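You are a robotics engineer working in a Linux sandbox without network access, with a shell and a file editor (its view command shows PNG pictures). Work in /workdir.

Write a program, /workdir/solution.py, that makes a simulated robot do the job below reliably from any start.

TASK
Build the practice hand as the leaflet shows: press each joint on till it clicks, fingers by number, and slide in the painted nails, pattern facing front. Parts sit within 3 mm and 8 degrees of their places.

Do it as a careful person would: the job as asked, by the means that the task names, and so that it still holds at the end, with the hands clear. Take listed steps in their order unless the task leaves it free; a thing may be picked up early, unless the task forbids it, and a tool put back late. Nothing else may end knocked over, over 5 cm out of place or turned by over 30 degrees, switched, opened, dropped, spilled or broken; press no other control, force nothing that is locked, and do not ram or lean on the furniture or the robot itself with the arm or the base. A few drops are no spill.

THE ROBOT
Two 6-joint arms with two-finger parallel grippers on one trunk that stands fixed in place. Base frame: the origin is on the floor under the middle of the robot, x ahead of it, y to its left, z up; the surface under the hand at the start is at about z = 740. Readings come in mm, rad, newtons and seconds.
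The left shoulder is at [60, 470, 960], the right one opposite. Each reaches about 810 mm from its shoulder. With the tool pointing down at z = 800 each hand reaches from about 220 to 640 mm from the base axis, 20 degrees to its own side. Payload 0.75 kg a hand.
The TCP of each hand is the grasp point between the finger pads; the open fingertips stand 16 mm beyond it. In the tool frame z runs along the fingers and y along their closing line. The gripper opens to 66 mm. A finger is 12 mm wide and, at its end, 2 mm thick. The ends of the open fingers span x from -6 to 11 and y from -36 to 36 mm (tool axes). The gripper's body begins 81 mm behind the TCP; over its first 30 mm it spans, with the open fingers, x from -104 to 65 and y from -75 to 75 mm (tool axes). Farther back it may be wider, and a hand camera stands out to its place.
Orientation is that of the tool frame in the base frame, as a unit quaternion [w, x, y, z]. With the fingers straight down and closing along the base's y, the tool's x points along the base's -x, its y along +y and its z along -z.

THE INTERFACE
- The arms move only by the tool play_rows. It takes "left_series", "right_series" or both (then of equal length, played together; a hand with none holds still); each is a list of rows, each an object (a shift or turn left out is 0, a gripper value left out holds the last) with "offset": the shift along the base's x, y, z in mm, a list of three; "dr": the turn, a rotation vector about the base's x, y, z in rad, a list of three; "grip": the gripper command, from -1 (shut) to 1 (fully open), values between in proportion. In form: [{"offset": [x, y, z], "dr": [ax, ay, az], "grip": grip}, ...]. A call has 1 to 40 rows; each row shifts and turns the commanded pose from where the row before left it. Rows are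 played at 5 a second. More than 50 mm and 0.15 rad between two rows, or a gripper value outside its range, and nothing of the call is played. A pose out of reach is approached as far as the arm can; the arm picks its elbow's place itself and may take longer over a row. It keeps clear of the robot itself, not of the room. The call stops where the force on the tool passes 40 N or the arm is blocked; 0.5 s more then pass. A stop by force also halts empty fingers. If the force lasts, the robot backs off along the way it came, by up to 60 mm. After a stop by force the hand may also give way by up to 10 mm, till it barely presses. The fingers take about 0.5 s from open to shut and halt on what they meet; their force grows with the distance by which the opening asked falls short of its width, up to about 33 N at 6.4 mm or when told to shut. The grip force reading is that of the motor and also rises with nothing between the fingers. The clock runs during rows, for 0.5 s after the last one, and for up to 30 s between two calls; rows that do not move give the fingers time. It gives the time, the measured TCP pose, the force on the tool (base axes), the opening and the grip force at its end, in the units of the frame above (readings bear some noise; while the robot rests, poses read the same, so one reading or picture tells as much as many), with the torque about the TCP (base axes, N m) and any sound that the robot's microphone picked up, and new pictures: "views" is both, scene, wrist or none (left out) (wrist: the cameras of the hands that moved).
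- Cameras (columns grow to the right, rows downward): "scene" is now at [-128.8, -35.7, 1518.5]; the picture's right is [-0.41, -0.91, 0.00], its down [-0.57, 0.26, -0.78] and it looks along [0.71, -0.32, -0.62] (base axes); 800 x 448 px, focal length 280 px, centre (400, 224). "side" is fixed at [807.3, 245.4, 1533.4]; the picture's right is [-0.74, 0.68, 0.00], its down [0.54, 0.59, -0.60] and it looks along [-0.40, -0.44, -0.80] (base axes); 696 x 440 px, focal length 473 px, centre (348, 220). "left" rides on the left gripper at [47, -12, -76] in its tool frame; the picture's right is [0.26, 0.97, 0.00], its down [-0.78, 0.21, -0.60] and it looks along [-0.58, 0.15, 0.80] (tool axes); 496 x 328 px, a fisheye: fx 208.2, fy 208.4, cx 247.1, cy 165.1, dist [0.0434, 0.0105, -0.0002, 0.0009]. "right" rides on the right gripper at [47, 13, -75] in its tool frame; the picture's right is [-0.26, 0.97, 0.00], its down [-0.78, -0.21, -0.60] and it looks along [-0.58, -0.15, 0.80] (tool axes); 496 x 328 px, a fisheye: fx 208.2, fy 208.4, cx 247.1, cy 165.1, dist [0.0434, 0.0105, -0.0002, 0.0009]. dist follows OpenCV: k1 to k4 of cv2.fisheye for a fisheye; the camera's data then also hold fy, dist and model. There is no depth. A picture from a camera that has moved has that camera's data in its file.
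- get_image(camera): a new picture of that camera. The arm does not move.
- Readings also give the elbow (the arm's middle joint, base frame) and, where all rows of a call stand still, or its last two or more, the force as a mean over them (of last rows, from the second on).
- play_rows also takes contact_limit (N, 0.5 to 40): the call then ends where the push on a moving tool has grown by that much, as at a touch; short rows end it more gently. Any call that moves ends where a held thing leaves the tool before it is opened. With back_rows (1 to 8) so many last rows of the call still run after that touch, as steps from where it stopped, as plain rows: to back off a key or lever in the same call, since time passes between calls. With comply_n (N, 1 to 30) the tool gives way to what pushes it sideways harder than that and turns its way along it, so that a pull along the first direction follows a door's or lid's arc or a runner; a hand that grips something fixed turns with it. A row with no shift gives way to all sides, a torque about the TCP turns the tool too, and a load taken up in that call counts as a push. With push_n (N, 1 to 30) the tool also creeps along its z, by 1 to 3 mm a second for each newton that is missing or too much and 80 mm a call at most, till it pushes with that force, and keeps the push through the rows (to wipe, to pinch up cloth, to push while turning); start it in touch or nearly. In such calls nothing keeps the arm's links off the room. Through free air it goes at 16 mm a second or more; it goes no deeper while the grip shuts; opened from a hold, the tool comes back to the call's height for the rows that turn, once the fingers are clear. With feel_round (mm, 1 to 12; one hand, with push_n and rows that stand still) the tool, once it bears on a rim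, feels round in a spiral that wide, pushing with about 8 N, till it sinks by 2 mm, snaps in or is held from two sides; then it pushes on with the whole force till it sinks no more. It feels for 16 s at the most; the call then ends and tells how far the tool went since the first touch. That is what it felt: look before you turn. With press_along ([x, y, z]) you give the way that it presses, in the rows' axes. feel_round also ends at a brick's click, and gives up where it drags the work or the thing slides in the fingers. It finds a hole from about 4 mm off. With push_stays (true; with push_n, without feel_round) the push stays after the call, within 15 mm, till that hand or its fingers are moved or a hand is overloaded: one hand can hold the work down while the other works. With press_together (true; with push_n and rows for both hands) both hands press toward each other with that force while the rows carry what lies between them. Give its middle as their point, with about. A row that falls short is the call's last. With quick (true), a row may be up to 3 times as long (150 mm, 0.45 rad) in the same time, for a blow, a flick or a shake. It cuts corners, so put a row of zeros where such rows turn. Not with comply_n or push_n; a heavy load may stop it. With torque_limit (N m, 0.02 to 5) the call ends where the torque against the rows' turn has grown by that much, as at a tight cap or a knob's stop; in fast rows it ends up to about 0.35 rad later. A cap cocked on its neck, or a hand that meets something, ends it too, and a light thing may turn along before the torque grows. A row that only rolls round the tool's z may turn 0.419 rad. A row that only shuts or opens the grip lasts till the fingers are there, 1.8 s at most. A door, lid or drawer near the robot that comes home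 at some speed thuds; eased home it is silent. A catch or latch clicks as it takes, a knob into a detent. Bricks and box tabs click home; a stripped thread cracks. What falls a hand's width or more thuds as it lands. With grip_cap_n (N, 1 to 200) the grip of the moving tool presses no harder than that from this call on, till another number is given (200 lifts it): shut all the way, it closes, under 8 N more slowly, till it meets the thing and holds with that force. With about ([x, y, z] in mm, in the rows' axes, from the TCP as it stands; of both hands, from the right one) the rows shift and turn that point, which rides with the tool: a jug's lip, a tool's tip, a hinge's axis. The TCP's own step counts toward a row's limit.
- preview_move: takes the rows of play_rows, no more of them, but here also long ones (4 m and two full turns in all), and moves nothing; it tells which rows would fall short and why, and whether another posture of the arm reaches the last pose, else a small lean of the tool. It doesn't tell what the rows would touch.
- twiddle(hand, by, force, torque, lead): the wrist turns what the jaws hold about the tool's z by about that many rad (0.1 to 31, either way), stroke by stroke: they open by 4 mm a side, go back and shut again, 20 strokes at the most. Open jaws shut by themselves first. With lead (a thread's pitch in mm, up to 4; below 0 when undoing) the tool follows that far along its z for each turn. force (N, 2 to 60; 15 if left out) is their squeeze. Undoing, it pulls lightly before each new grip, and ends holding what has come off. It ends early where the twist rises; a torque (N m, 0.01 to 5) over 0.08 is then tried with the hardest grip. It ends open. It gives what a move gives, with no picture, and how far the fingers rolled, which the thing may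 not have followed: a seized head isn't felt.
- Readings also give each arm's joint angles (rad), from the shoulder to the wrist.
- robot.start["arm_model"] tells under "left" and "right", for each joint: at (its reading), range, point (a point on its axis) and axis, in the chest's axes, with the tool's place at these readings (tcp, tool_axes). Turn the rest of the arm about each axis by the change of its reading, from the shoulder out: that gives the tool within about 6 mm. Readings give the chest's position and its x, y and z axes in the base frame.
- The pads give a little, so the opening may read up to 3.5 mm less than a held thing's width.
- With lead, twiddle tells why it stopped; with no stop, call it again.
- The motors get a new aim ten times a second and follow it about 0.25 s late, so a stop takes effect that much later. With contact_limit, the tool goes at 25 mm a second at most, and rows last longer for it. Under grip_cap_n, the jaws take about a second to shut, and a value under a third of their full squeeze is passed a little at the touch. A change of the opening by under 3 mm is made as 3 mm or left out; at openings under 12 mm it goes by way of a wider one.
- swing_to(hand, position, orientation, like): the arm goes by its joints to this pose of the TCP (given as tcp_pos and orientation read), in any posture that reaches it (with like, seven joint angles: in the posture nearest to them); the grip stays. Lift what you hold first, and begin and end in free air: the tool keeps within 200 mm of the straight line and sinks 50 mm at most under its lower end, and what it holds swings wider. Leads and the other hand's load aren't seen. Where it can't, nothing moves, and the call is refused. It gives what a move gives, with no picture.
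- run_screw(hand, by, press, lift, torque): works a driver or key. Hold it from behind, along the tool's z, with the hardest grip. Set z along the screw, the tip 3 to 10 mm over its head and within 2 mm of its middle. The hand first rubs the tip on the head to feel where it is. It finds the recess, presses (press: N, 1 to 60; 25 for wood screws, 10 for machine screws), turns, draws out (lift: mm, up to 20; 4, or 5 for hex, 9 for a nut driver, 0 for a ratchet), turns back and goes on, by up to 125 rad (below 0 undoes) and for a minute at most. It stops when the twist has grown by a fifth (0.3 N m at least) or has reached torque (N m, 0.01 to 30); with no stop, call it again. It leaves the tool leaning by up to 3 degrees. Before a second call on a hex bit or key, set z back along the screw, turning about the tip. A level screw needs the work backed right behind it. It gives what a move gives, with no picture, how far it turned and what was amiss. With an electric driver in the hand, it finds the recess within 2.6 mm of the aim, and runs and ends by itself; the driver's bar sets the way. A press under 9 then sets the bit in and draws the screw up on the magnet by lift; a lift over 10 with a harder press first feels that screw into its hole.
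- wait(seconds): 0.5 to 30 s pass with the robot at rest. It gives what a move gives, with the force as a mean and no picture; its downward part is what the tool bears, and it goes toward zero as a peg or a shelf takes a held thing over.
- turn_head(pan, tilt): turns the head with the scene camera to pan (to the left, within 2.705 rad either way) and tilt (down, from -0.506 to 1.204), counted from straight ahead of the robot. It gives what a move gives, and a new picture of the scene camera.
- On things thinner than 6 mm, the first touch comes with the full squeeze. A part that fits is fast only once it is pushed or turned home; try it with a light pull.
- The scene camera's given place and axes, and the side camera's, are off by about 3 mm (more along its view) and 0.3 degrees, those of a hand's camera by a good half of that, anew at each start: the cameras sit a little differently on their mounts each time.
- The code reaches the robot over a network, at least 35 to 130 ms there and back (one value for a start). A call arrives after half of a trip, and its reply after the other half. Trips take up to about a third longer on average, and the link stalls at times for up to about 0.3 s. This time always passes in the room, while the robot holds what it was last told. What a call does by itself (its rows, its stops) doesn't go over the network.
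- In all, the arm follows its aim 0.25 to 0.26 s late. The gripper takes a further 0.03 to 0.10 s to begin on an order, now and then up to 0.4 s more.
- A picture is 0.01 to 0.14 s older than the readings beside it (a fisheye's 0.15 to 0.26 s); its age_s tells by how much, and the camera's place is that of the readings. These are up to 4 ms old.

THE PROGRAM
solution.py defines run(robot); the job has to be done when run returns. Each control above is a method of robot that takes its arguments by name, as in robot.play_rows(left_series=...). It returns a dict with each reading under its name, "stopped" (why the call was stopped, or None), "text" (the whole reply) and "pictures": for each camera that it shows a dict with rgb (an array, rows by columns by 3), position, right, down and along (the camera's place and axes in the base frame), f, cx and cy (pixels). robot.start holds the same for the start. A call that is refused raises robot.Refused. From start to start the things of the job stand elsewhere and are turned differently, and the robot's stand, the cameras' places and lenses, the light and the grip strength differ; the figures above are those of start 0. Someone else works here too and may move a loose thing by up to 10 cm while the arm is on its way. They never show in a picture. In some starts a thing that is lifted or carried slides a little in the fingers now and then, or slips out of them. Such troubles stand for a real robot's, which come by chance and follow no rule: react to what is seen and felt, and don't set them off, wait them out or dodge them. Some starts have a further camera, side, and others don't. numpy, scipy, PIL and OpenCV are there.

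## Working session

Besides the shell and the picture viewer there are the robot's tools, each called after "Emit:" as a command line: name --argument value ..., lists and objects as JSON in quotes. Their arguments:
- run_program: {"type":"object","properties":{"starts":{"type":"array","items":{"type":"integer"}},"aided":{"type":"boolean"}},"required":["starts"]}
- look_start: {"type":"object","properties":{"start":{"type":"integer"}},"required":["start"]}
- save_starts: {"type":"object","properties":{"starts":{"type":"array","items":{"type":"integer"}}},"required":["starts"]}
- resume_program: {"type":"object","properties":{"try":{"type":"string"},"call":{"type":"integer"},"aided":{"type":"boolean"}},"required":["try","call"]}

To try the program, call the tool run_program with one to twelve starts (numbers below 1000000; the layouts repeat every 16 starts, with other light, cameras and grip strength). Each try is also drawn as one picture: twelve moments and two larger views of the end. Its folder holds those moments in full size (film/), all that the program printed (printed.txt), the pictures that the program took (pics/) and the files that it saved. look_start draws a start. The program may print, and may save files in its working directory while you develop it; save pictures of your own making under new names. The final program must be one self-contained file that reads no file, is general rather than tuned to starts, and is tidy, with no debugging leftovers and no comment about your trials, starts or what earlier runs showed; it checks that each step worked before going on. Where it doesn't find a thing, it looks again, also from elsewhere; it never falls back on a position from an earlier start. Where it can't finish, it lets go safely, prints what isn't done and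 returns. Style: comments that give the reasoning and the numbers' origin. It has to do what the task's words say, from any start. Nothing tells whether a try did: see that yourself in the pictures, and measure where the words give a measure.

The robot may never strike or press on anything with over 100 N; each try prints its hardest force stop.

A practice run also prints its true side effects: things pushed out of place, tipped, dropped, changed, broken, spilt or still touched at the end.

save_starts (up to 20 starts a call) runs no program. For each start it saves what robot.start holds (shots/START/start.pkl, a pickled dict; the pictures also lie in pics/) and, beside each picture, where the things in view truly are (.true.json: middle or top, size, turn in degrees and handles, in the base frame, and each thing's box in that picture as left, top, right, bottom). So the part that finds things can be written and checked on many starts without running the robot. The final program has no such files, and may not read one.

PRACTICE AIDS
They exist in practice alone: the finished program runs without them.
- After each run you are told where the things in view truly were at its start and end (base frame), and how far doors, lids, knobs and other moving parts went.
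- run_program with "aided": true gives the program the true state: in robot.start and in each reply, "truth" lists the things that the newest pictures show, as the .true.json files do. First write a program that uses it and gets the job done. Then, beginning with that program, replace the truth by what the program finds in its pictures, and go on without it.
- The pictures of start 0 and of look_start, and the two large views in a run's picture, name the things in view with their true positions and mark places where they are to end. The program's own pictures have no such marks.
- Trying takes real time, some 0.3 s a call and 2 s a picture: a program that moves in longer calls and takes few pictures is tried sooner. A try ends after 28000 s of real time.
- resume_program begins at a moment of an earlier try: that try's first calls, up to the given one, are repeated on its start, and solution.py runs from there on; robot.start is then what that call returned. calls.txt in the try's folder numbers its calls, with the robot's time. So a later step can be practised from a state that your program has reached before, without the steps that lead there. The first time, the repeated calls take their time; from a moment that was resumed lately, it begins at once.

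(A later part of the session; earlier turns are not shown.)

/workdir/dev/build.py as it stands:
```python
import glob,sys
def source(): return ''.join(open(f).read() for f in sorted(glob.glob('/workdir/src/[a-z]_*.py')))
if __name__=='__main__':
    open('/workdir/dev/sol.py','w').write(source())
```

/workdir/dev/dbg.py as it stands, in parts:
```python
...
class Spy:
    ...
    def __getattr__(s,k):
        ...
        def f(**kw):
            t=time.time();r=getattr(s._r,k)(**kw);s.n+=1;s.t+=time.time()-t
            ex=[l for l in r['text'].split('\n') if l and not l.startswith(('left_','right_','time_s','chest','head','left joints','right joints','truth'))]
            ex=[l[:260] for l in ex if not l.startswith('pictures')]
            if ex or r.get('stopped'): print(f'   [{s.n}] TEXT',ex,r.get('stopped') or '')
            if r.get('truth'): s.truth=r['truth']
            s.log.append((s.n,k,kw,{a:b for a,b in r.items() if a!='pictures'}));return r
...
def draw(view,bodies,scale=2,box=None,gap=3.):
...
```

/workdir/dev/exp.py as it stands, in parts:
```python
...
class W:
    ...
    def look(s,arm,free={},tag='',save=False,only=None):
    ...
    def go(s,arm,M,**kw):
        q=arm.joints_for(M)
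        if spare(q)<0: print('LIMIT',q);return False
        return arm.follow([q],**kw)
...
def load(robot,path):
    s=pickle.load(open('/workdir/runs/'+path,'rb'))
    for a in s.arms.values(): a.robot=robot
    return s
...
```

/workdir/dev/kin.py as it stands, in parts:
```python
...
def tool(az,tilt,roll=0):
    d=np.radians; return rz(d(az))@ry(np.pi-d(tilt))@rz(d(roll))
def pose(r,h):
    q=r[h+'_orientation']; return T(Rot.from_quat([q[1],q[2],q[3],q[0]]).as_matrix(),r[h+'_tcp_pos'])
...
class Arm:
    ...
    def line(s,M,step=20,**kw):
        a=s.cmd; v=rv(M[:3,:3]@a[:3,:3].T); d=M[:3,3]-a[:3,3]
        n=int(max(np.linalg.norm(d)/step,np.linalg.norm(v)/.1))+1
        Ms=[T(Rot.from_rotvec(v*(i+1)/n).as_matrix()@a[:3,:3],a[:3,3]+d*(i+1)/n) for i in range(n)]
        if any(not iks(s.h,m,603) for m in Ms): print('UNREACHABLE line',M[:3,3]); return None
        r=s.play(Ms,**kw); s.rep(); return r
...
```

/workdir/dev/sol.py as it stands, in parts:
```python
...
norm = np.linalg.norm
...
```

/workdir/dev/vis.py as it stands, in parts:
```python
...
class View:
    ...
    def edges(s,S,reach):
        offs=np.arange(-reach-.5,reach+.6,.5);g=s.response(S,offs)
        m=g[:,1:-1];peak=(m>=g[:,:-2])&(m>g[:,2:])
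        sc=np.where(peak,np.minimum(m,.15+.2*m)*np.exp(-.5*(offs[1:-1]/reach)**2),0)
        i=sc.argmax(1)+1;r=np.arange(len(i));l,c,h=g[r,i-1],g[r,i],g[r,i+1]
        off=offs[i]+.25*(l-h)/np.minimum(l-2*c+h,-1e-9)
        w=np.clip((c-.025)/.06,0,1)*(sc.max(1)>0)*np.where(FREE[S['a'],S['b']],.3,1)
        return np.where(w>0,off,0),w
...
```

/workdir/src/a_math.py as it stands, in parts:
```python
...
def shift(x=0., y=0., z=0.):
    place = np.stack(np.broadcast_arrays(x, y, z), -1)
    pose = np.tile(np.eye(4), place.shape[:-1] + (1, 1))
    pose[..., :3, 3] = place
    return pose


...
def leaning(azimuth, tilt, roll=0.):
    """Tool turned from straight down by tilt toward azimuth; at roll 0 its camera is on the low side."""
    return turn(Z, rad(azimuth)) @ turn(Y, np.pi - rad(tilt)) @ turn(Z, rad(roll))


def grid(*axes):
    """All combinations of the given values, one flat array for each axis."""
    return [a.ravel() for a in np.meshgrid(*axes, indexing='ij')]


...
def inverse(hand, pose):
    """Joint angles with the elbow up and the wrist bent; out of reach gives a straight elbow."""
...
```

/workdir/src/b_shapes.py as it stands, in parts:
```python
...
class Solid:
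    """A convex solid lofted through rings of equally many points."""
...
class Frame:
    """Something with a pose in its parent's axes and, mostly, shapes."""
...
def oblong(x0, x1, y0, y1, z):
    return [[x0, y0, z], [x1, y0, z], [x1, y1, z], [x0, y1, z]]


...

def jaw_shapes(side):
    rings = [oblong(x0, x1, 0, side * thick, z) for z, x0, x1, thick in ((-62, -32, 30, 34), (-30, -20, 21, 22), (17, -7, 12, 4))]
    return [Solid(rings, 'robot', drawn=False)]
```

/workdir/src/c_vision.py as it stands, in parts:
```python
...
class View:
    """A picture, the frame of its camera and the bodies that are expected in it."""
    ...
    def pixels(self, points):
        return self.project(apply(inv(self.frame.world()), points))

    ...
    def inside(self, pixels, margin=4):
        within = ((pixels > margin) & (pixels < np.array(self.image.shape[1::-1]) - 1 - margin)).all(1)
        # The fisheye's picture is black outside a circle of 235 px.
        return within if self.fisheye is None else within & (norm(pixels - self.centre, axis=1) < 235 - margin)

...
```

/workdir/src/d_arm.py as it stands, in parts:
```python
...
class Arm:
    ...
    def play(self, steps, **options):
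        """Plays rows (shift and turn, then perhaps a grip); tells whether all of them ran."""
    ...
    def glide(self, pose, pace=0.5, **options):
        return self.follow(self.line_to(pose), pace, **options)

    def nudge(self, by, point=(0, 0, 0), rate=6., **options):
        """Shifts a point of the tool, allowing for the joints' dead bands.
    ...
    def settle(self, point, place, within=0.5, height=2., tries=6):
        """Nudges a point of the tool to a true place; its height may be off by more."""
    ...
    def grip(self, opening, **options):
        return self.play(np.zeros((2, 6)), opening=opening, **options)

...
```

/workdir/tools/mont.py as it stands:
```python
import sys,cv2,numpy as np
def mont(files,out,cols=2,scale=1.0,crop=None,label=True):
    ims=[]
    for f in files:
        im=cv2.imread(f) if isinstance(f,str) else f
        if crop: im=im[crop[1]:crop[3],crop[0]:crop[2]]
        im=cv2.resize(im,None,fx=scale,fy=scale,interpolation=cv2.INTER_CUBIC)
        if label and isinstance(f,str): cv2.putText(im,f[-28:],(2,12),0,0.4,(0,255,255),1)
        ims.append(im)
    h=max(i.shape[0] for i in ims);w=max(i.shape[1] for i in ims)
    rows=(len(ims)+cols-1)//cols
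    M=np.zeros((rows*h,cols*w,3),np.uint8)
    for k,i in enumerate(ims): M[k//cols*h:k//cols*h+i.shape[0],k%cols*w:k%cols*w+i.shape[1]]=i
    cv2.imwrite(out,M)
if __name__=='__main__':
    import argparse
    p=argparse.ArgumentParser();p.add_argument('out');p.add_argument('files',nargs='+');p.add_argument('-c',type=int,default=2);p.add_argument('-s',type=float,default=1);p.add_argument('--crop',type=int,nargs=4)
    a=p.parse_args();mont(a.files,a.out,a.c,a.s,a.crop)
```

```bash
cd /workdir; cut -c1-230 runs/011_start4/printed.txt | head -64
```

```text
cal right share 0.67 n 309 dmm [-1.72 -0.66 -3.35] ddeg [-2.76 -1.38 -0.62] sd [0.69 0.79 0.6 ] 0.31s
cal right share 0.69 n 292 dmm [ 2.52 -1.87 -0.55] ddeg [ 0.63 -0.75 -0.02] sd [0.46 0.52 0.48] 0.04s
cal right share 0.62 n 271 dmm [-0.14 -0.2   0.41] ddeg [-0.28  0.13 -0.27] sd [0.5  0.58 0.32] 0.04s
cal right share 0.68 n 332 dmm [ 2.65 -1.2   2.13] ddeg [0.36 0.42 0.28] sd [0.31 0.53 0.43] 0.04s
LIMIT [ 0.5   0.3   2.05  0.13  0.16 -0.12]
cal right share 0.68 n 333 dmm [ 0.08 -0.07  0.02] ddeg [-0.01  0.   -0.  ] sd [0.32 0.52 0.41] 0.04s
cal right share 0.65 n 250 dmm [-0.45  0.28 -1.58] ddeg [ 0.6  -0.88  0.12] sd [1.   0.79 0.6 ] 0.04s
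LIMIT [ 0.86  0.42  1.9  -0.92  0.24  1.19]
cal right share 0.67 n 248 dmm [-0.2   0.11 -0.11] ddeg [ 0.01 -0.07  0.02] sd [1.   0.79 0.6 ] 0.04s
cal right share 0.71 n 259 dmm [-1.61  1.2  -0.03] ddeg [-0.34  0.03 -0.23] sd [0.58 0.68 0.43] 0.04s
[ 0.24  0.22 -0.43 -0.45  0.46  0.54 -0.38 -0.2  -0.16 -0.3   0.29 -0.8  -0.61 -0.92  0.02 -0.29 -1.43 -0.98 -0.81 -0.71 -0.41]
LIMIT [ 0.84  1.11  0.   -0.05  1.76  0.65]
cal left share 0.87 n 39 dmm [-5.76 -6.26 -0.6 ] ddeg [-3.61  2.65  0.36] sd [ 2.72  7.17 10.88] 0.04s
cal left share 0.66 n 205 dmm [10.43 11.68  1.12] ddeg [ 0.14 -0.17  0.25] sd [0.44 0.76 0.74] 0.04s
cal left share 0.73 n 108 dmm [2.07 1.2  1.08] ddeg [0.18 0.18 0.1 ] sd [0.68 0.82 0.3 ] 0.03s
cal left share 0.61 n 279 dmm [0.45 1.45 0.82] ddeg [-0.09  0.25 -0.09] sd [0.58 0.83 0.58] 0.05s
cal left share 0.74 n 145 dmm [-0.14  0.3  -1.91] ddeg [-0.26 -0.53  0.01] sd [0.62 0.79 0.31] 0.04s
cal left share 0.93 n 60 dmm [ 0.89 -2.74  1.03] ddeg [0.   0.23 0.09] sd [2.72 2.82 1.76] 0.03s
cal left share 0.77 n 210 dmm [-0.59  0.98 -1.11] ddeg [-0.01 -0.24  0.02] sd [0.34 0.35 0.52] 0.02s
cal left share 0.91 n 96 dmm [-0.48 -0.73  0.4 ] ddeg [-0.1   0.29 -0.16] sd [0.73 0.65 0.54] 0.01s
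[-0.99 -0.1  -0.03  1.11  0.63 -1.01 -0.17 -0.4  -0.15  0.6   0.77 -0.34 -0.38 -0.15  0.07 -0.25 -0.34 -0.17 -0.56 -0.26 -0.02]
 left share 0.65 n 325 dmm [-0.34 -0.6  -0.63] ddeg [ 0.23 -0.01 -0.04] sd [0.86 0.76 0.6 ] 0.02s
 right share 0.64 n 266 dmm [ 0.74 -1.11  0.18] ddeg [-0.3   0.24  0.15] sd [0.39 0.51 0.58] 0.02s
 left share 0.74 n 140 dmm [-0.24  0.17 -0.15] ddeg [-0.03 -0.08  0.04] sd [1.06 0.84 0.94] 0.02s
 right share 0.62 n 307 dmm [0.21 0.09 0.12] ddeg [ 0.12 -0.07 -0.13] sd [0.36 0.34 0.57] 0.02s
 left share 0.60 n 204 dmm [-0.05  0.05 -0.59] ddeg [ 0.03 -0.09 -0.03] sd [1.04 0.85 0.91] 0.02s
 right share 0.80 n 191 dmm [-0.2  -0.51 -0.76] ddeg [ 0.12 -0.13  0.12] sd [0.37 0.44 0.66] 0.02s
 left share 0.58 n 267 dmm [ 0.32 -0.75 -0.26] ddeg [-0.05 -0.05  0.06] sd [1.06 0.79 0.82] 0.02s
   [46] TEXT ['stops so far: 1', 'stopped in row 6 (left hand): the arm was blocked (hand on the other arm); the commanded pose is now the measured one'] stopped in row 6 (left hand): the arm was blocked (hand on the other arm); t
   [47] TEXT ['stops so far: 1'] 
   [48] TEXT ['stops so far: 1'] 
   [49] TEXT ['stops so far: 1'] 
 right share 0.57 n 246 dmm [ 0.31 -0.12  0.11] ddeg [-0.13 -0.01 -0.08] sd [0.44 0.66 0.75] 0.02s
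   [50] TEXT ['stops so far: 1'] 
 left share 0.63 n 230 dmm [-0.2   0.54  0.27] ddeg [-0.03  0.03  0.04] sd [1.15 0.84 1.  ] 0.02s
   [51] TEXT ['stops so far: 1'] 
   [52] TEXT ['stops so far: 1'] 
   [53] TEXT ['stops so far: 1'] 
 right share 0.59 n 281 dmm [-0.04  0.63  0.74] ddeg [0.08 0.12 0.03] sd [0.4  0.39 0.54] 0.03s
   [54] TEXT ['stops so far: 1'] 
 left share 0.64 n 205 dmm [-0.15  0.11  0.14] ddeg [ 0.01 -0.01  0.  ] sd [1.19 0.86 1.  ] 0.02s
   [55] TEXT ['stops so far: 1'] 
   [56] TEXT ['stops so far: 1'] 
   [57] TEXT ['stops so far: 1'] 
 right share 0.75 n 145 dmm [ 0.06 -0.36  0.02] ddeg [ 0.09  0.06 -0.02] sd [0.67 0.43 0.76] 0.02s
   [58] TEXT ['stops so far: 1'] 
 left share 0.60 n 213 dmm [-0.01 -0.19  0.04] ddeg [ 0.07 -0.   -0.05] sd [1.16 0.86 0.95] 0.02s
   [59] TEXT ['stops so far: 1'] 
   [60] TEXT ['stops so far: 1'] 
   [61] TEXT ['stops so far: 1'] 
 right share 0.80 n 168 dmm [-0.35 -0.17 -0.23] ddeg [0.06 0.01 0.03] sd [0.51 0.35 0.66] 0.02s
   [62] TEXT ['stops so far: 1'] 
 left share 0.66 n 212 dmm [ 0.06 -0.22  0.02] ddeg [0.01 0.03 0.05] sd [1.15 0.84 0.98] 0.02s
   [63] TEXT ['stops so far: 1'] 
   [64] TEXT ['stops so far: 1'] 
   [65] TEXT ['stops so far: 1'] 
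 right share 0.80 n 148 dmm [ 0.09 -0.15 -0.03] ddeg [-0.06 -0.09  0.01] sd [0.68 0.38 0.71] 0.02s
   [66] TEXT ['stops so far: 1'] 
 left share 0.63 n 217 dmm [-0.07 -0.18 -0.  ] ddeg [0.02 0.02 0.04] sd [1.16 0.85 0.93] 0.02s
LIMIT [0.57 0.54 1.49 0.53 1.09 3.04]
LIMIT [0.57 0.54 1.49 0.53 1.09 3.04]
   [67] TEXT ['stops so far: 1'] 
   [68] TEXT ['stops so far: 1'] 
   [69] TEXT ['stops so far: 1'] 
```

```bash
cd /workdir; grep -v "stops so far: 1'\] $" runs/011_start4/printed.txt | cut -c1-250 | sed -n '52,64p'; cd dev; cat > t10.py <<'E'
from dbg import *
G=pickle.load(open('../runs/011_start4/grip.pkl','rb'))
ims=[]
for g in G:
    v=View(g['pic'],Frame(g['cam']),[]);im=draw(v,[],2)
    for P,c in(([[0,0,0],[0,0,16]],(0,0,255)),([[0,-33,16],[0,33,16]],(0,255,0)),([[-6,33,16],[11,33,16]],(255,0,0)),([[-6,-33,16],[11,-33,16]],(255,0,0))):
        u=(v.pixels(np.array(P,float))+.5)*2-.5;u=np.array([991,655])-u;cv2.line(im,tuple(u[0].astype(int)),tuple(u[1].astype(int)),c,1)
    ims.append(im[200:656,250:750])
mont(ims,'../v/a.png',4,.9)
E
python t10.py
```

```text
10 [ 395.43 -147.65  756.73] [-3.  -3.1  8.7] [0.02, -0.04, 0.01] [ 0.88  0.56  2.06 -1.61  0.27  2.08] 144.0
   [80] TEXT ['stops so far: 2, the hardest at 42 N', 'stopped in row 5 (right hand): the force on the tool passed its limit at 42 N (the readings are from after the stop); the commanded pose is now the measured one'] stopped in row 5 (right hand): t
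20 [ 394.18 -144.2   757.42] [-0.4  0.5  0.5] [0.04, 0.03, 0.05] [ 0.89  0.56  2.06 -1.67  0.27  2.15] 145.3
   [81] TEXT ['stops so far: 3, the hardest at 45 N', 'stopped in row 5 (right hand): the force on the tool passed its limit at 45 N (the readings are from after the stop); the commanded pose is now the measured one'] stopped in row 5 (right hand): t
20 [ 395.44 -143.28  757.04] [-3.7 -2.7  5.1] [-0.02, 0.08, 0.01] [ 0.89  0.56  2.07 -1.79  0.29  2.28] 146.9
   [82] TEXT ['stops so far: 4, the hardest at 54 N', 'stopped in row 5 (right hand): the force on the tool passed its limit at 54 N (the readings are from after the stop); the commanded pose is now the measured one'] stopped in row 5 (right hand): t
30 [ 395.44 -141.76  756.99] [-2.  -1.1  1.6] [0.02, 0.0, 0.0] [ 0.9   0.57  2.08 -1.88  0.31  2.38] 148.3
   [83] TEXT ['stops so far: 5, the hardest at 54 N', 'stopped in row 4 (right hand): the force on the tool passed its limit at 53 N (the readings are from after the stop); the commanded pose is now the measured one'] stopped in row 4 (right hand): t
30 [ 395.53 -139.33  757.  ] [-0.3  0.5 -0.4] [0.01, -0.07, -0.04] [ 0.9   0.57  2.08 -1.94  0.33  2.46] 149.6
   [84] TEXT ['stops so far: 5, the hardest at 54 N'] 
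[ 396.06 -139.9   810.93] [ 2.9  2.8 -3.2]
```

View /workdir/v/a.png

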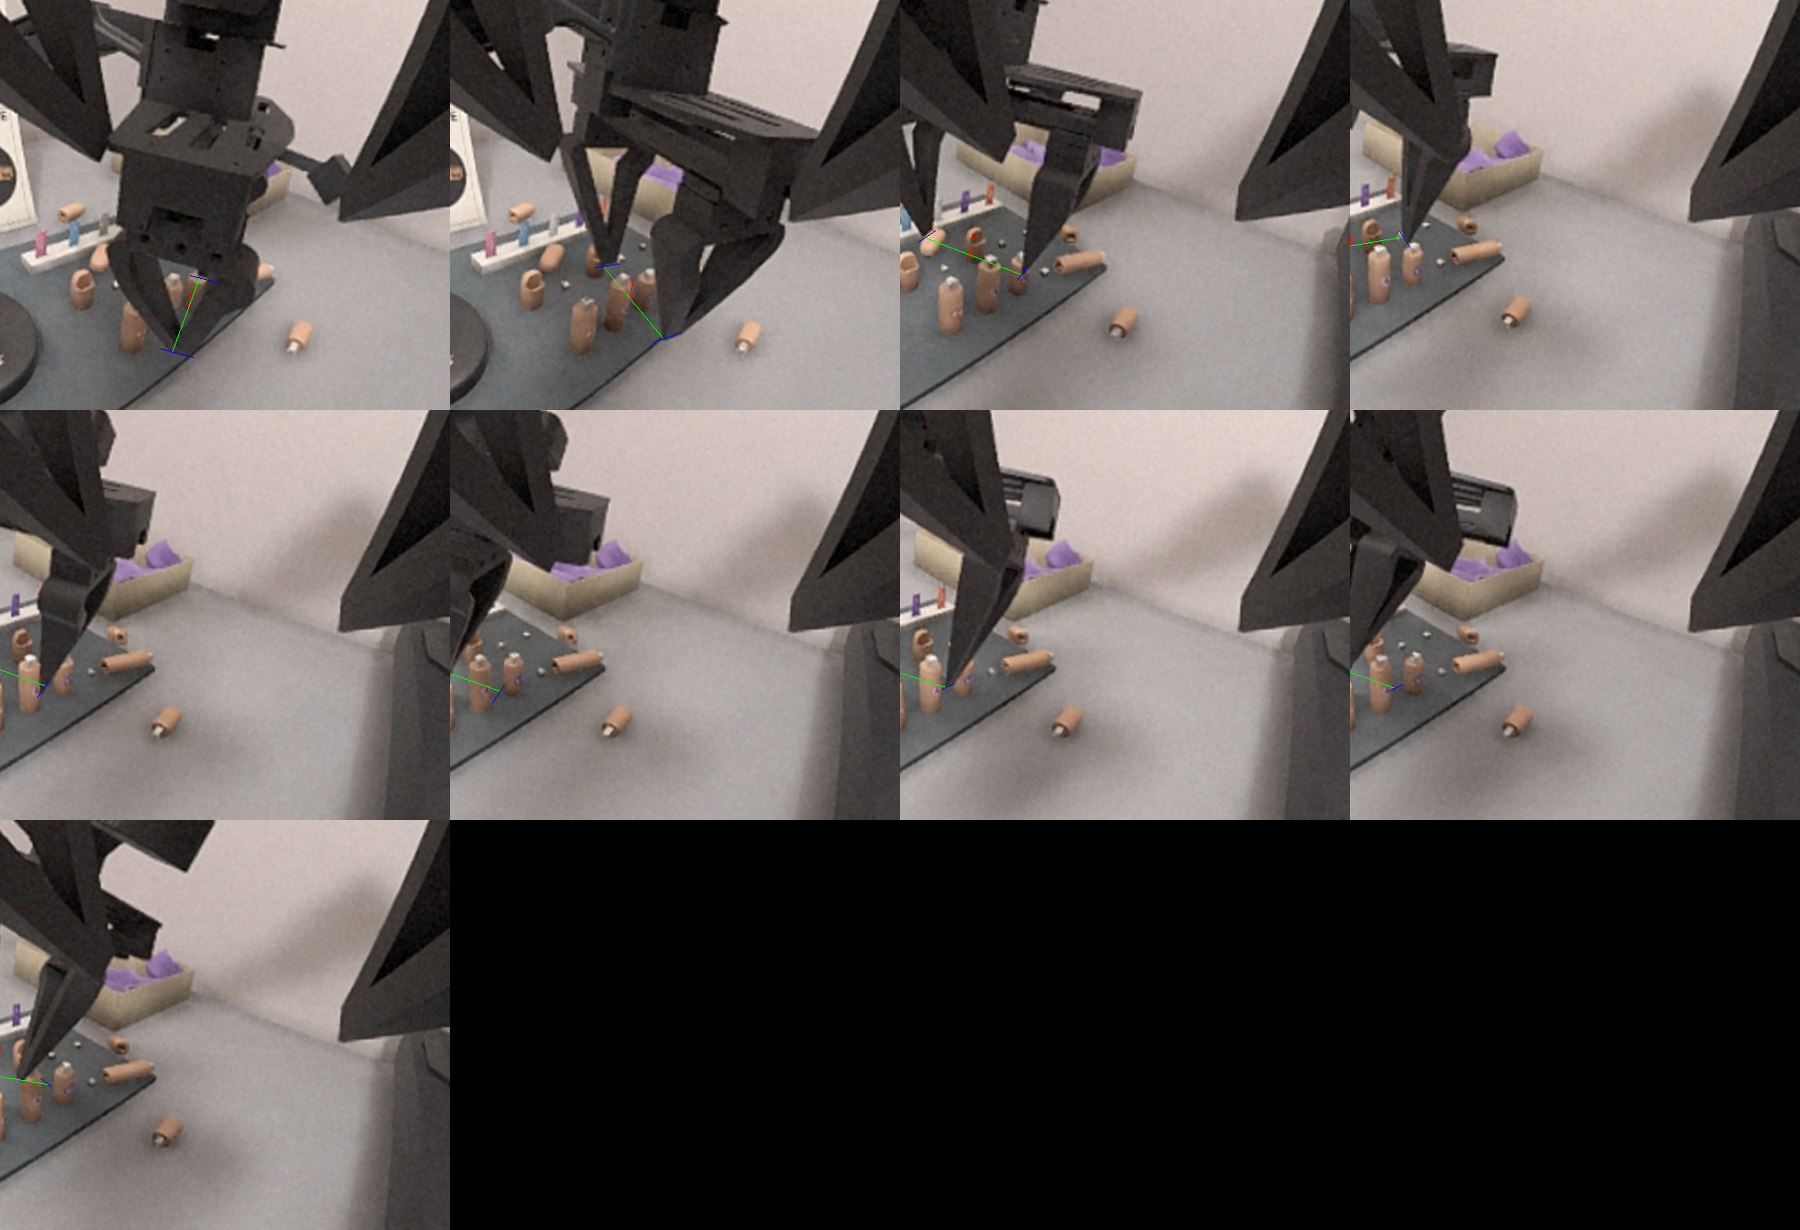

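```bash
cd /workdir/dev; cat > t11.py <<'E'
from dbg import *
G=pickle.load(open('../runs/011_start4/grip.pkl','rb'))
xs,ys,zs=np.arange(-50,50,.7),np.arange(-8,50,.7),np.arange(-85,24,1.5)
P=np.stack(grid(xs,ys,zs),1);votes=np.zeros(len(P))
def bg(v):
    im=cv2.GaussianBlur(v.image,(0,0),.6);return (im.mean(2)>88)|(im[...,2]-im[...,0]>9)|(im[...,0]-im[...,2]>25)
def carve(pic,cam,w):
    v=View(pic,Frame(cam),[]);m=bg(v)
    for s in(1,-1):
        U=v.pixels(P*[1,s,1]+[0,s*w/2,0]);k=v.inside(U);U=np.round(U[k]).astype(int);votes[k]+=m[U[:,1],U[:,0]]
for g in G:
    carve(g['pic'],g['cam'],g['width']);carve(g['own'],g['mount'],g['width']);carve(g['pic'],g['lmount'],g['lw'])
keep=(votes<2).reshape(len(xs),len(ys),len(zs))
ims=[]
for k in range(len(zs)-1,-1,-3):
    m=keep[:,:,k]
    if m.any():
        i,j=np.nonzero(m);print('z %.1f x %.1f %.1f y %.1f %.1f'%(zs[k],xs[i.min()],xs[i.max()],ys[j.min()],ys[j.max()]))
    im=cv2.resize(np.dstack([m.T*255]*3).astype(np.uint8),None,fx=2,fy=2,interpolation=0);im[:,int(50/.35)]=(0,0,255);im[int(8/.35)]=(0,0,255);cv2.putText(im,'%.0f'%zs[k],(2,160),0,.5,(0,255,255));ims.append(im)
mont(ims,'../v/a.png',5)
E
python t11.py
```

```text
z 14.0 x -1.7 3.2 y 1.8 2.5
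z 9.5 x -3.8 8.8 y 0.4 5.3
z 5.0 x -5.2 10.9 y 0.4 6.7
z 0.5 x -8.7 12.3 y 0.4 8.8
z -4.0 x -12.2 13.0 y 1.1 10.2
z -8.5 x -13.6 14.4 y 0.4 14.4
z -13.0 x -15.7 15.8 y 1.1 18.6
z -17.5 x -18.5 16.5 y 1.8 20.7
z -22.0 x -20.6 17.9 y 0.4 20.0
z -26.5 x -24.1 19.3 y 2.5 22.8
z -31.0 x -24.8 20.7 y 1.1 24.2
z -35.5 x -26.2 21.4 y -0.3 24.9
z -40.0 x -26.9 22.8 y -1.0 27.0
z -44.5 x -31.1 24.9 y -1.0 26.3
z -49.0 x -35.3 28.4 y -0.3 26.3
z -53.5 x -36.0 29.8 y 0.4 29.8
z -58.0 x -31.1 26.3 y 4.6 30.5
z -62.5 x -32.5 26.3 y 2.5 30.5
z -67.0 x -47.2 25.6 y -8.0 31.2
z -71.5 x -50.0 26.3 y -8.0 38.9
z -76.0 x -50.0 29.1 y -8.0 42.4
z -80.5 x -50.0 34.0 y -8.0 43.8
z -85.0 x -50.0 44.5 y -8.0 43.8
```

View /workdir/v/a.png

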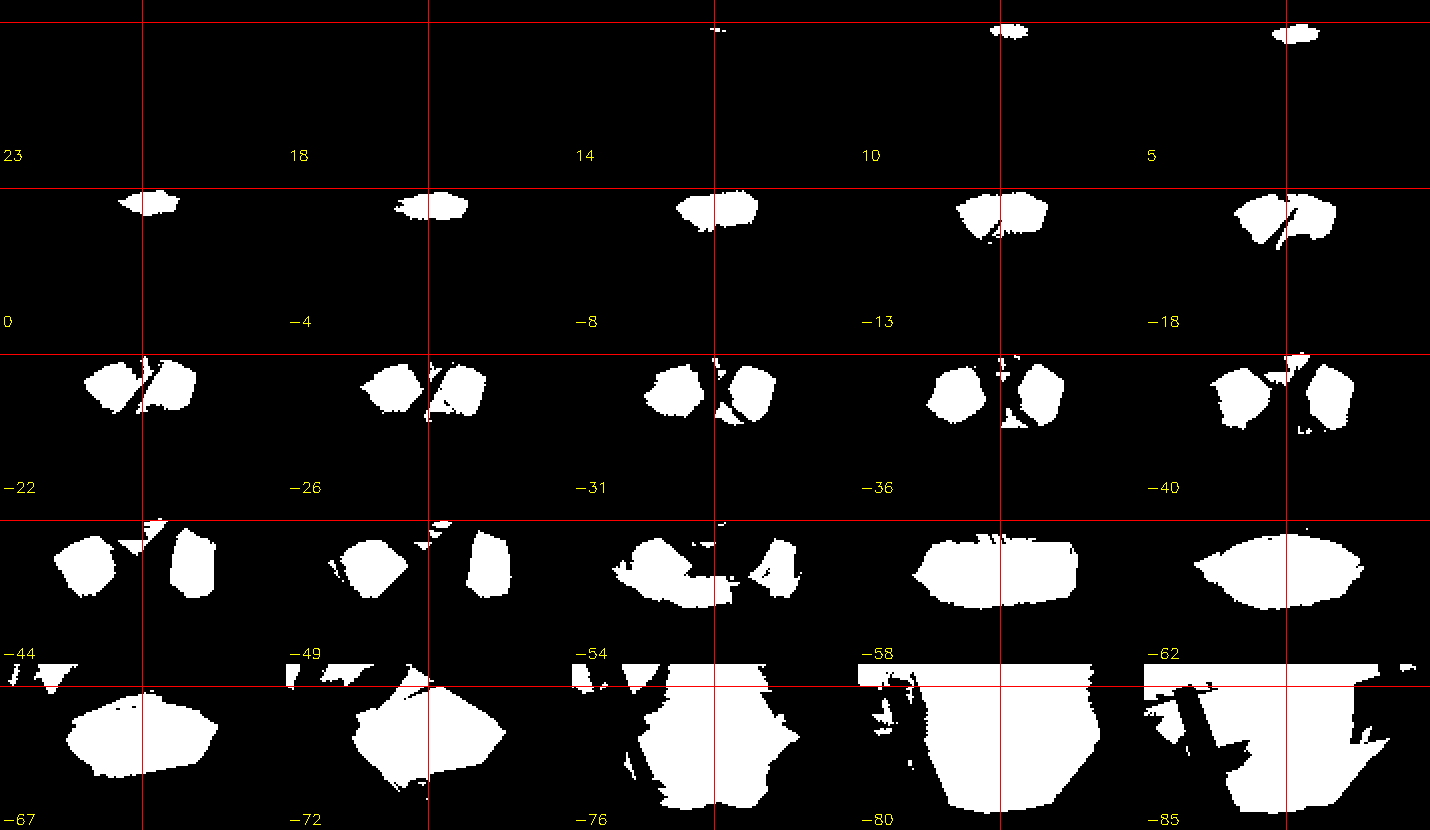

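```bash
cd /workdir; python - <<'E'
import re
s=open('src/b_shapes.py').read()
i=s.index('def jaw_shapes')
s=s[:i]+'''def jaw_shapes(side):
    """A jaw is a pointed wedge; its pad lies at y = 0. The sizes are from its silhouettes."""
    rings = [oblong(x0, x1, 0, side * thick, z) for z, x0, x1, thick in (
        (-81, -30, 30, 32), (-52, -30, 30, 30), (-15, -17, 17, 15.5), (5, -6, 10.5, 6.2), (16, -1, 5, 2))]
    return [Solid(rings[:3], 'robot', drawn=False), Solid(rings[2:], 'robot', drawn=False)]
'''
open('src/b_shapes.py','w').write(s)
E
cd dev; python build.py; cat > t10.py <<'E'
from dbg import *
G=pickle.load(open('../runs/011_start4/grip.pkl','rb'))
ims=[]
def show(pic,cam,w,box,sc):
    v=View(pic,Frame(cam),[]);im=draw(v,[],sc)
    for s in(1,-1):
        for so in jaw_shapes(s):
            P=so.points+[0,s*w/2,0]
            for a,b in so.edges[:,:2]:
                u=(v.pixels(np.linspace(P[a],P[b],8))+.5)*sc-.5;u=np.array([496*sc-1,328*sc-1])-u;cv2.polylines(im,[np.round(u*8).astype(np.int32)],False,(0,255,0),1,cv2.LINE_AA,3)
    b=[int(x*sc) for x in box];return im[b[1]:b[3],b[0]:b[2]]
ims=[show(G[0]['own'],G[0]['mount'],66,(60,40,440,250),2.2),show(G[5]['own'],G[5]['mount'],0,(60,40,440,250),2.2),show(G[1]['pic'],G[1]['lmount'],66,(60,40,440,250),2.2),
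 np.hstack([show(G[k]['pic'],G[k]['cam'],66,(165,180,295,315),3.2) for k in(0,1)])]
mont(ims,'../v/a.png',2)
E
python t10.py
```

```text
(no output)
```

View /workdir/v/a.png

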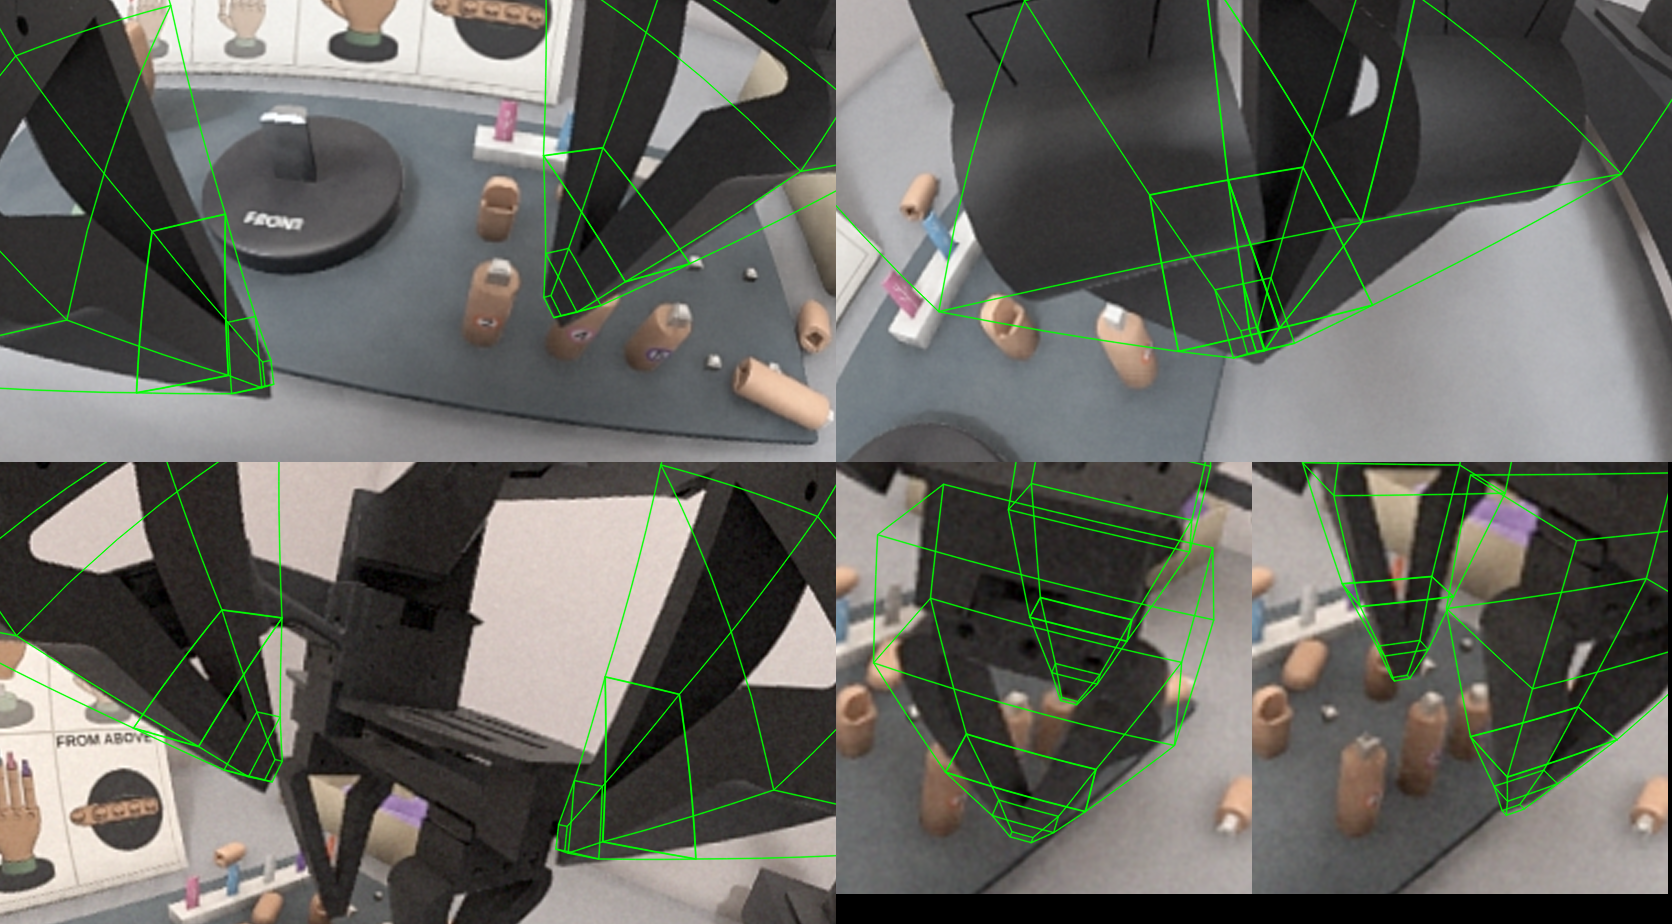

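```bash
cd /workdir; grep -E "saved|^time|touch" runs/011_start4/printed.txt; python - <<'E'
s=open('src/b_shapes.py').read()
s=s.replace("(-81, -30, 30, 32), (-52, -30, 30, 30), (-15, -17, 17, 15.5), (5, -6, 10.5, 6.2), (16, -1, 5, 2))","(-81, -28, 29, 29), (-52, -28, 29, 27), (-15, -15, 17, 14), (5, -5.5, 11, 5.8), (16, 0.5, 7.5, 2))")
open('src/b_shapes.py','w').write(s)
E
sed -i "s/'left joints','right joints','truth'/'left joints','right joints','truth','stops so far'/; s/print(f'   \[{s.n}\] TEXT',ex,r.get('stopped') or '')/print(f'   [{s.n}] TEXT',ex)/" dev/dbg.py; python dev/build.py
cat > solution.py <<'E'
import sys; sys.path.insert(0,'/workdir/dev')
from exp import *
def run(robot):
    robot=Spy(robot);w=load(robot,'011_start4/state.pkl');R,L=w.R,w.L
    for az,tilt in((0,35),(85,35)):
        w.go(R,shift(470,-100,860)@leaning(az,tilt))
        R.glide(shift(470,-100,785)@leaning(az,tilt));w.look(R)
        R.settle((0,0,0),np.array([470,-100,768.]));print('at',R.tool.pose[:3,3],R.q,R.force)
        R.nudge([0,0,-15],contact_limit=4);print('touch',R.tool.pose[:3,3],R.force);q0=R.q.copy();c=R.read.copy()
        for k in range(12):
            if not R.play([np.r_[0,0,-4,0,0,0]]+[np.zeros(6)]*2): break
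            c=shift(0,0,-4)@c;F=np.r_[R.reply['right_mean force'],R.reply['right_wrist_torque']]
            print(k,R.tool.pose[:3,3],F,'lag',np.round(1000*(R.q-inverse('right',c))),'dq',np.round(1000*(R.q-q0)))
            if norm(F[:3])>30: break
        w.look(R)
        R.play([np.r_[0,0,15,0,0,0]]*6)
        R.glide(shift(470,-100,775)@leaning(az,tilt));R.nudge([0,0,-25],contact_limit=4);print('touch',R.tool.pose[:3,3],R.force)
        for F in(5,10,15,20,25):
            R.play(np.zeros((12,6)),push_n=F,press_along=[0,0,-1],push_stays=True);print(F,R.tool.pose[:3,3],R.force,R.reply.get('right_mean force'),np.round(1000*(R.q-q0)))
        R.play([np.r_[0,0,15,0,0,0]]*6)
E
```

```text
saved state at call 72
time 112.98501873016357 in calls 111.06722950935364
touch [ 395.65 -150.14  756.87] [2.1 1.  0.6] [ 0.87  0.55  2.06 -1.56  0.26  2.02]
```

Emit:
resume_program --try "011_start4" --call 72 --aided true

```text
start 4: the program ran to its end; ended at 207 s after 53 calls; force stops 0; side effects: none; picture: runs/012_start4/film.png
truly, at the start (base frame, mm): wrist cuff middle [499.0, 63.0, 759.0], turned 16.0 degrees; painted nail middle [605.0, -238.0, 769.0], turned -90.0 degrees; painted nail middle [605.0, -318.0, 769.0], turned -90.0 degrees; painted nail middle [605.0, -198.0, 769.0], turned -90.0 degrees; painted nail middle [605.0, -158.0, 769.0], turned -90.0 degrees; painted nail middle [605.0, -278.0, 769.0], turned -90.0 degrees; practice palm middle [588.0, 138.0, 795.0], turned -90.0 degrees; practice thumb middle [377.0, -273.0, 748.0], turned -173.0 degrees; practice fingertip middle [538.0, -158.0, 766.0], turned -90.0 degrees; practice finger middle [475.0, -158.0, 774.0], turned -90.0 degrees; practice fingertip middle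 [573.0, -209.0, 757.0], turned -146.0 degrees; practice finger middle [457.0, -321.0, 756.0], turned -19.0 degrees; practice fingertip middle [538.0, -238.0, 766.0], turned -90.0 degrees; practice finger middle [475.0, -198.0, 776.0], turned -90.0 degrees; practice fingertip middle [678.0, -248.0, 749.0], turned 14.0 degrees; practice finger middle [475.0, -238.0, 770.0], turned -90.0 degrees
truly, at the end (base frame, mm): wrist cuff middle [499.0, 63.0, 759.0], turned 16.0 degrees; painted nail middle [605.0, -238.0, 769.0], turned -90.0 degrees; painted nail middle [605.0, -198.0, 769.0], turned -90.0 degrees; painted nail middle [605.0, -158.0, 769.0], turned -90.0 degrees; painted nail middle [605.0, -278.0, 769.0], turned -90.0 degrees; practice palm middle [588.0, 138.0, 795.0], turned -90.0 degrees; practice thumb middle [377.0, -273.0, 748.0], turned -173.0 degrees; practice fingertip middle [538.0, -158.0, 766.0], turned -90.0 degrees; practice finger middle [475.0, -157.0, 774.0], turned -94.0 degrees; practice fingertip middle [573.0, -209.0, 757.0], turned -146.0 degrees; practice finger middle [458.0, -321.0, 756.0], turned -19.0 degrees; practice fingertip middle [538.0, -238.0, 766.0], turned -90.0 degrees; practice finger middle [475.0, -198.0, 776.0], turned -90.0 degrees; practice fingertip middle [678.0, -248.0, 749.0], turned 14.0 degrees; practice finger middle [475.0, -238.0, 770.0], turned -90.0 degrees; practice fingertip middle [512.0, -362.0, 750.0], turned 60.0 degrees
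.81, -5.88, 11.15] [  4.   5.  -4. -28. -12.  22.]
15 [474.11 -96.3  765.75] [-9.4 -9.1 15.8] [-9.07, -8.75, 16.23] [  4.   7.  -4. -37. -14.  31.]
20 [474.61 -95.76 765.69] [-10.8 -10.5  21.7] [-11.34, -10.41, 20.33] [  5.   9.  -6. -46. -14.  40.]
25 [475.42 -94.9  765.45] [-13.4 -14.1  25.9] [-14.21, -12.63, 25.4] [  7.  12.  -7. -61. -14.  57.]
 right share 0.56 n 109 dmm [1.3  0.9  0.43] ddeg [-0.12  0.42 -0.24] sd [0.37 0.22 0.44] 0.02s
at [470.63 -98.43 770.14] [ 0.56  0.76  1.57  1.    0.59 -1.72] [ 4.2  3.5 10.4]
   [36] TEXT ["stopped in row 3 (right hand): the force on the tool changed by as much as was asked; the commanded pose now lies on the row's line, as far along as the tool got"]
touch [470.25 -98.25 768.35] [-0.5  0.1  0.9]
0 [470.54 -97.93 768.65] [-2.39 -1.41  2.   -0.04  0.04  0.05] lag [  1. -10.   2. -10.   5.  15.] dq [0. 0. 0. 2. 0. 0.]
1 [471.3  -97.15 768.37] [-3.55 -1.33  4.4  -0.1   0.06  0.02] lag [  1. -17.   1.  -8.   5.  17.] dq [  0.   3.  -2.  14.  -4. -10.]
2 [471.85 -96.04 766.6 ] [-3.17 -1.63  5.78 -0.07  0.04 -0.08] lag [  1. -20.   3.   1.   4.   4.] dq [  0.   9.  -2.  33.  -9. -35.]
3 [472.23 -95.81 766.51] [-7.59 -6.18 11.73 -0.15  0.07 -0.06] lag [  1. -29.   5.   0.   9.   8.] dq [  0.  10.  -2.  42.  -7. -42.]
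4 [472.57 -95.24 766.32] [-9.25 -8.62 16.74 -0.14  0.08 -0.08] lag [ -1. -36.   7.   7.  13.   3.] dq [ -2.  12.  -2.  58.  -7. -59.]
5 [473.14 -94.88 766.35] [-12.47 -11.38  21.84  -0.16   0.2   -0.03] lag [ -3. -42.   8.   9.  17.   3.] dq [ -4.  16.  -4.  70.  -7. -71.]
6 [474.49 -93.71 766.24] [-14.47 -13.04  24.72  -0.17   0.22  -0.01] lag [ -3. -48.   7.  10.  20.   5.] dq [ -4.  19.  -7.  81.  -7. -80.]
 right share 0.24 n 102 dmm [-0.84 -0.99  0.6 ] ddeg [-0.4 -0.2  0. ] sd [0.25 0.27 0.43] 0.02s
   [47] TEXT ["stopped in row 5 (right hand): the force on the tool changed by as much as was asked; the commanded pose now lies on the row's line, as far along as the tool got"]
touch [471.18 -98.97 767.79] [0.1 0.8 1.3]
5 [472.97 -96.24 766.93] [-2.4 -0.9  5.4] [-2.18, -1.04, 5.41] [  3.   9. -14. -15.  -9.  30.]
10 [473.24 -95.94 766.43] [-7.7 -6.7 11.4] [-6.27, -5.62, 11.55] [  3.  10. -16.  -8.  -7.  19.]
15 [473.41 -95.81 766.44] [-8.7 -8.7 16.8] [-8.84, -8.44, 16.13] [  1.  12. -16.   0.  -6.  11.]
20 [473.88 -95.24 766.36] [-11.5 -11.1  19.1] [-10.79, -10.7, 20.56] [  0.  16. -18.  11.  -6.   0.]
25 [474.62 -94.6  766.06] [-14.5 -14.3  26.2] [-14.07, -13.6, 25.57] [  0.  17. -20.  27.  -4. -16.]
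```

```bash
cd /workdir; d=$(ls -d runs/* | tail -1); echo $d; cut -c1-220 $d/printed.txt
```

```text
runs/012_start4
 right share 0.49 n 245 dmm [0.49 0.54 0.07] ddeg [ 0.07 -0.02  0.07] sd [0.14 0.44 0.35] 0.02s
at [ 472.05 -100.73  767.17] [ 0.88  0.76  1.55 -0.84  0.59  1.56] [-2.8 -5.   2. ]
   [10] TEXT ["stopped in row 3 (right hand): the force on the tool changed by as much as was asked; the commanded pose now lies on the row's line, as far along as the tool got"]
touch [ 472.66 -100.21  765.42] [2.2 2.2 1.2]
0 [ 472.66 -100.11  765.41] [-0.3  -0.22  2.7  -0.11  0.06 -0.03] lag [ -0. -10.   2.  11.   4. -13.] dq [0. 0. 0. 0. 0. 0.]
1 [473.24 -99.27 765.21] [-2.43 -2.28  5.11 -0.11  0.04 -0.05] lag [ -0. -17.   3.  13.   5. -15.] dq [ 0.  2.  0. -7. -4.  8.]
2 [473.64 -98.62 765.02] [-5.21 -3.68  9.9  -0.18  0.08 -0.01] lag [ -0. -25.   5.  10.   7. -12.] dq [  0.   4.   0. -19.  -7.  22.]
3 [474.16 -98.27 764.98] [-8.24 -5.93 14.91 -0.22  0.14 -0.11] lag [  2. -33.   7.   6.  11. -11.] dq [  2.   5.   0. -32.  -7.  33.]
4 [474.67 -97.93 764.62] [-11.6   -9.66  21.06  -0.23   0.19  -0.01] lag [  4. -40.   9.   7.  16. -15.] dq [  4.   7.   0. -40.  -7.  40.]
5 [475.27 -97.4  764.64] [-15.19 -12.65  25.57  -0.28   0.21  -0.05] lag [  4. -48.   9.   7.  21. -16.] dq [  4.   9.  -2. -49.  -7.  50.]
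 right share 0.52 n 190 dmm [-0.43 -0.93  0.82] ddeg [ 0.16 -0.08  0.2 ] sd [0.09 0.43 0.3 ] 0.02s
   [20] TEXT ["stopped in row 5 (right hand): the force on the tool changed by as much as was asked; the commanded pose now lies on the row's line, as far along as the tool got"]
touch [472.19 -98.03 766.02] [ 0.2 -0.8  1. ]
5 [473.   -97.18 765.88] [-3.8 -4.6  5.7] [-3.2, -4.59, 6.52] [  2.   4.  -4. -18. -12.  14.]
10 [473.52 -96.74 765.73] [-6.1 -5.9 11.9] [-5.81, -5.88, 11.15] [  4.   5.  -4. -28. -12.  22.]
15 [474.11 -96.3  765.75] [-9.4 -9.1 15.8] [-9.07, -8.75, 16.23] [  4.   7.  -4. -37. -14.  31.]
20 [474.61 -95.76 765.69] [-10.8 -10.5  21.7] [-11.34, -10.41, 20.33] [  5.   9.  -6. -46. -14.  40.]
25 [475.42 -94.9  765.45] [-13.4 -14.1  25.9] [-14.21, -12.63, 25.4] [  7.  12.  -7. -61. -14.  57.]
 right share 0.56 n 109 dmm [1.3  0.9  0.43] ddeg [-0.12  0.42 -0.24] sd [0.37 0.22 0.44] 0.02s
at [470.63 -98.43 770.14] [ 0.56  0.76  1.57  1.    0.59 -1.72] [ 4.2  3.5 10.4]
   [36] TEXT ["stopped in row 3 (right hand): the force on the tool changed by as much as was asked; the commanded pose now lies on the row's line, as far along as the tool got"]
touch [470.25 -98.25 768.35] [-0.5  0.1  0.9]
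0 [470.54 -97.93 768.65] [-2.39 -1.41  2.   -0.04  0.04  0.05] lag [  1. -10.   2. -10.   5.  15.] dq [0. 0. 0. 2. 0. 0.]
1 [471.3  -97.15 768.37] [-3.55 -1.33  4.4  -0.1   0.06  0.02] lag [  1. -17.   1.  -8.   5.  17.] dq [  0.   3.  -2.  14.  -4. -10.]
2 [471.85 -96.04 766.6 ] [-3.17 -1.63  5.78 -0.07  0.04 -0.08] lag [  1. -20.   3.   1.   4.   4.] dq [  0.   9.  -2.  33.  -9. -35.]
3 [472.23 -95.81 766.51] [-7.59 -6.18 11.73 -0.15  0.07 -0.06] lag [  1. -29.   5.   0.   9.   8.] dq [  0.  10.  -2.  42.  -7. -42.]
4 [472.57 -95.24 766.32] [-9.25 -8.62 16.74 -0.14  0.08 -0.08] lag [ -1. -36.   7.   7.  13.   3.] dq [ -2.  12.  -2.  58.  -7. -59.]
5 [473.14 -94.88 766.35] [-12.47 -11.38  21.84  -0.16   0.2   -0.03] lag [ -3. -42.   8.   9.  17.   3.] dq [ -4.  16.  -4.  70.  -7. -71.]
6 [474.49 -93.71 766.24] [-14.47 -13.04  24.72  -0.17   0.22  -0.01] lag [ -3. -48.   7.  10.  20.   5.] dq [ -4.  19.  -7.  81.  -7. -80.]
 right share 0.24 n 102 dmm [-0.84 -0.99  0.6 ] ddeg [-0.4 -0.2  0. ] sd [0.25 0.27 0.43] 0.02s
   [47] TEXT ["stopped in row 5 (right hand): the force on the tool changed by as much as was asked; the commanded pose now lies on the row's line, as far along as the tool got"]
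touch [471.18 -98.97 767.79] [0.1 0.8 1.3]
5 [472.97 -96.24 766.93] [-2.4 -0.9  5.4] [-2.18, -1.04, 5.41] [  3.   9. -14. -15.  -9.  30.]
10 [473.24 -95.94 766.43] [-7.7 -6.7 11.4] [-6.27, -5.62, 11.55] [  3.  10. -16.  -8.  -7.  19.]
15 [473.41 -95.81 766.44] [-8.7 -8.7 16.8] [-8.84, -8.44, 16.13] [  1.  12. -16.   0.  -6.  11.]
20 [473.88 -95.24 766.36] [-11.5 -11.1  19.1] [-10.79, -10.7, 20.56] [  0.  16. -18.  11.  -6.   0.]
25 [474.62 -94.6  766.06] [-14.5 -14.3  26.2] [-14.07, -13.6, 25.57] [  0.  17. -20.  27.  -4. -16.]
```

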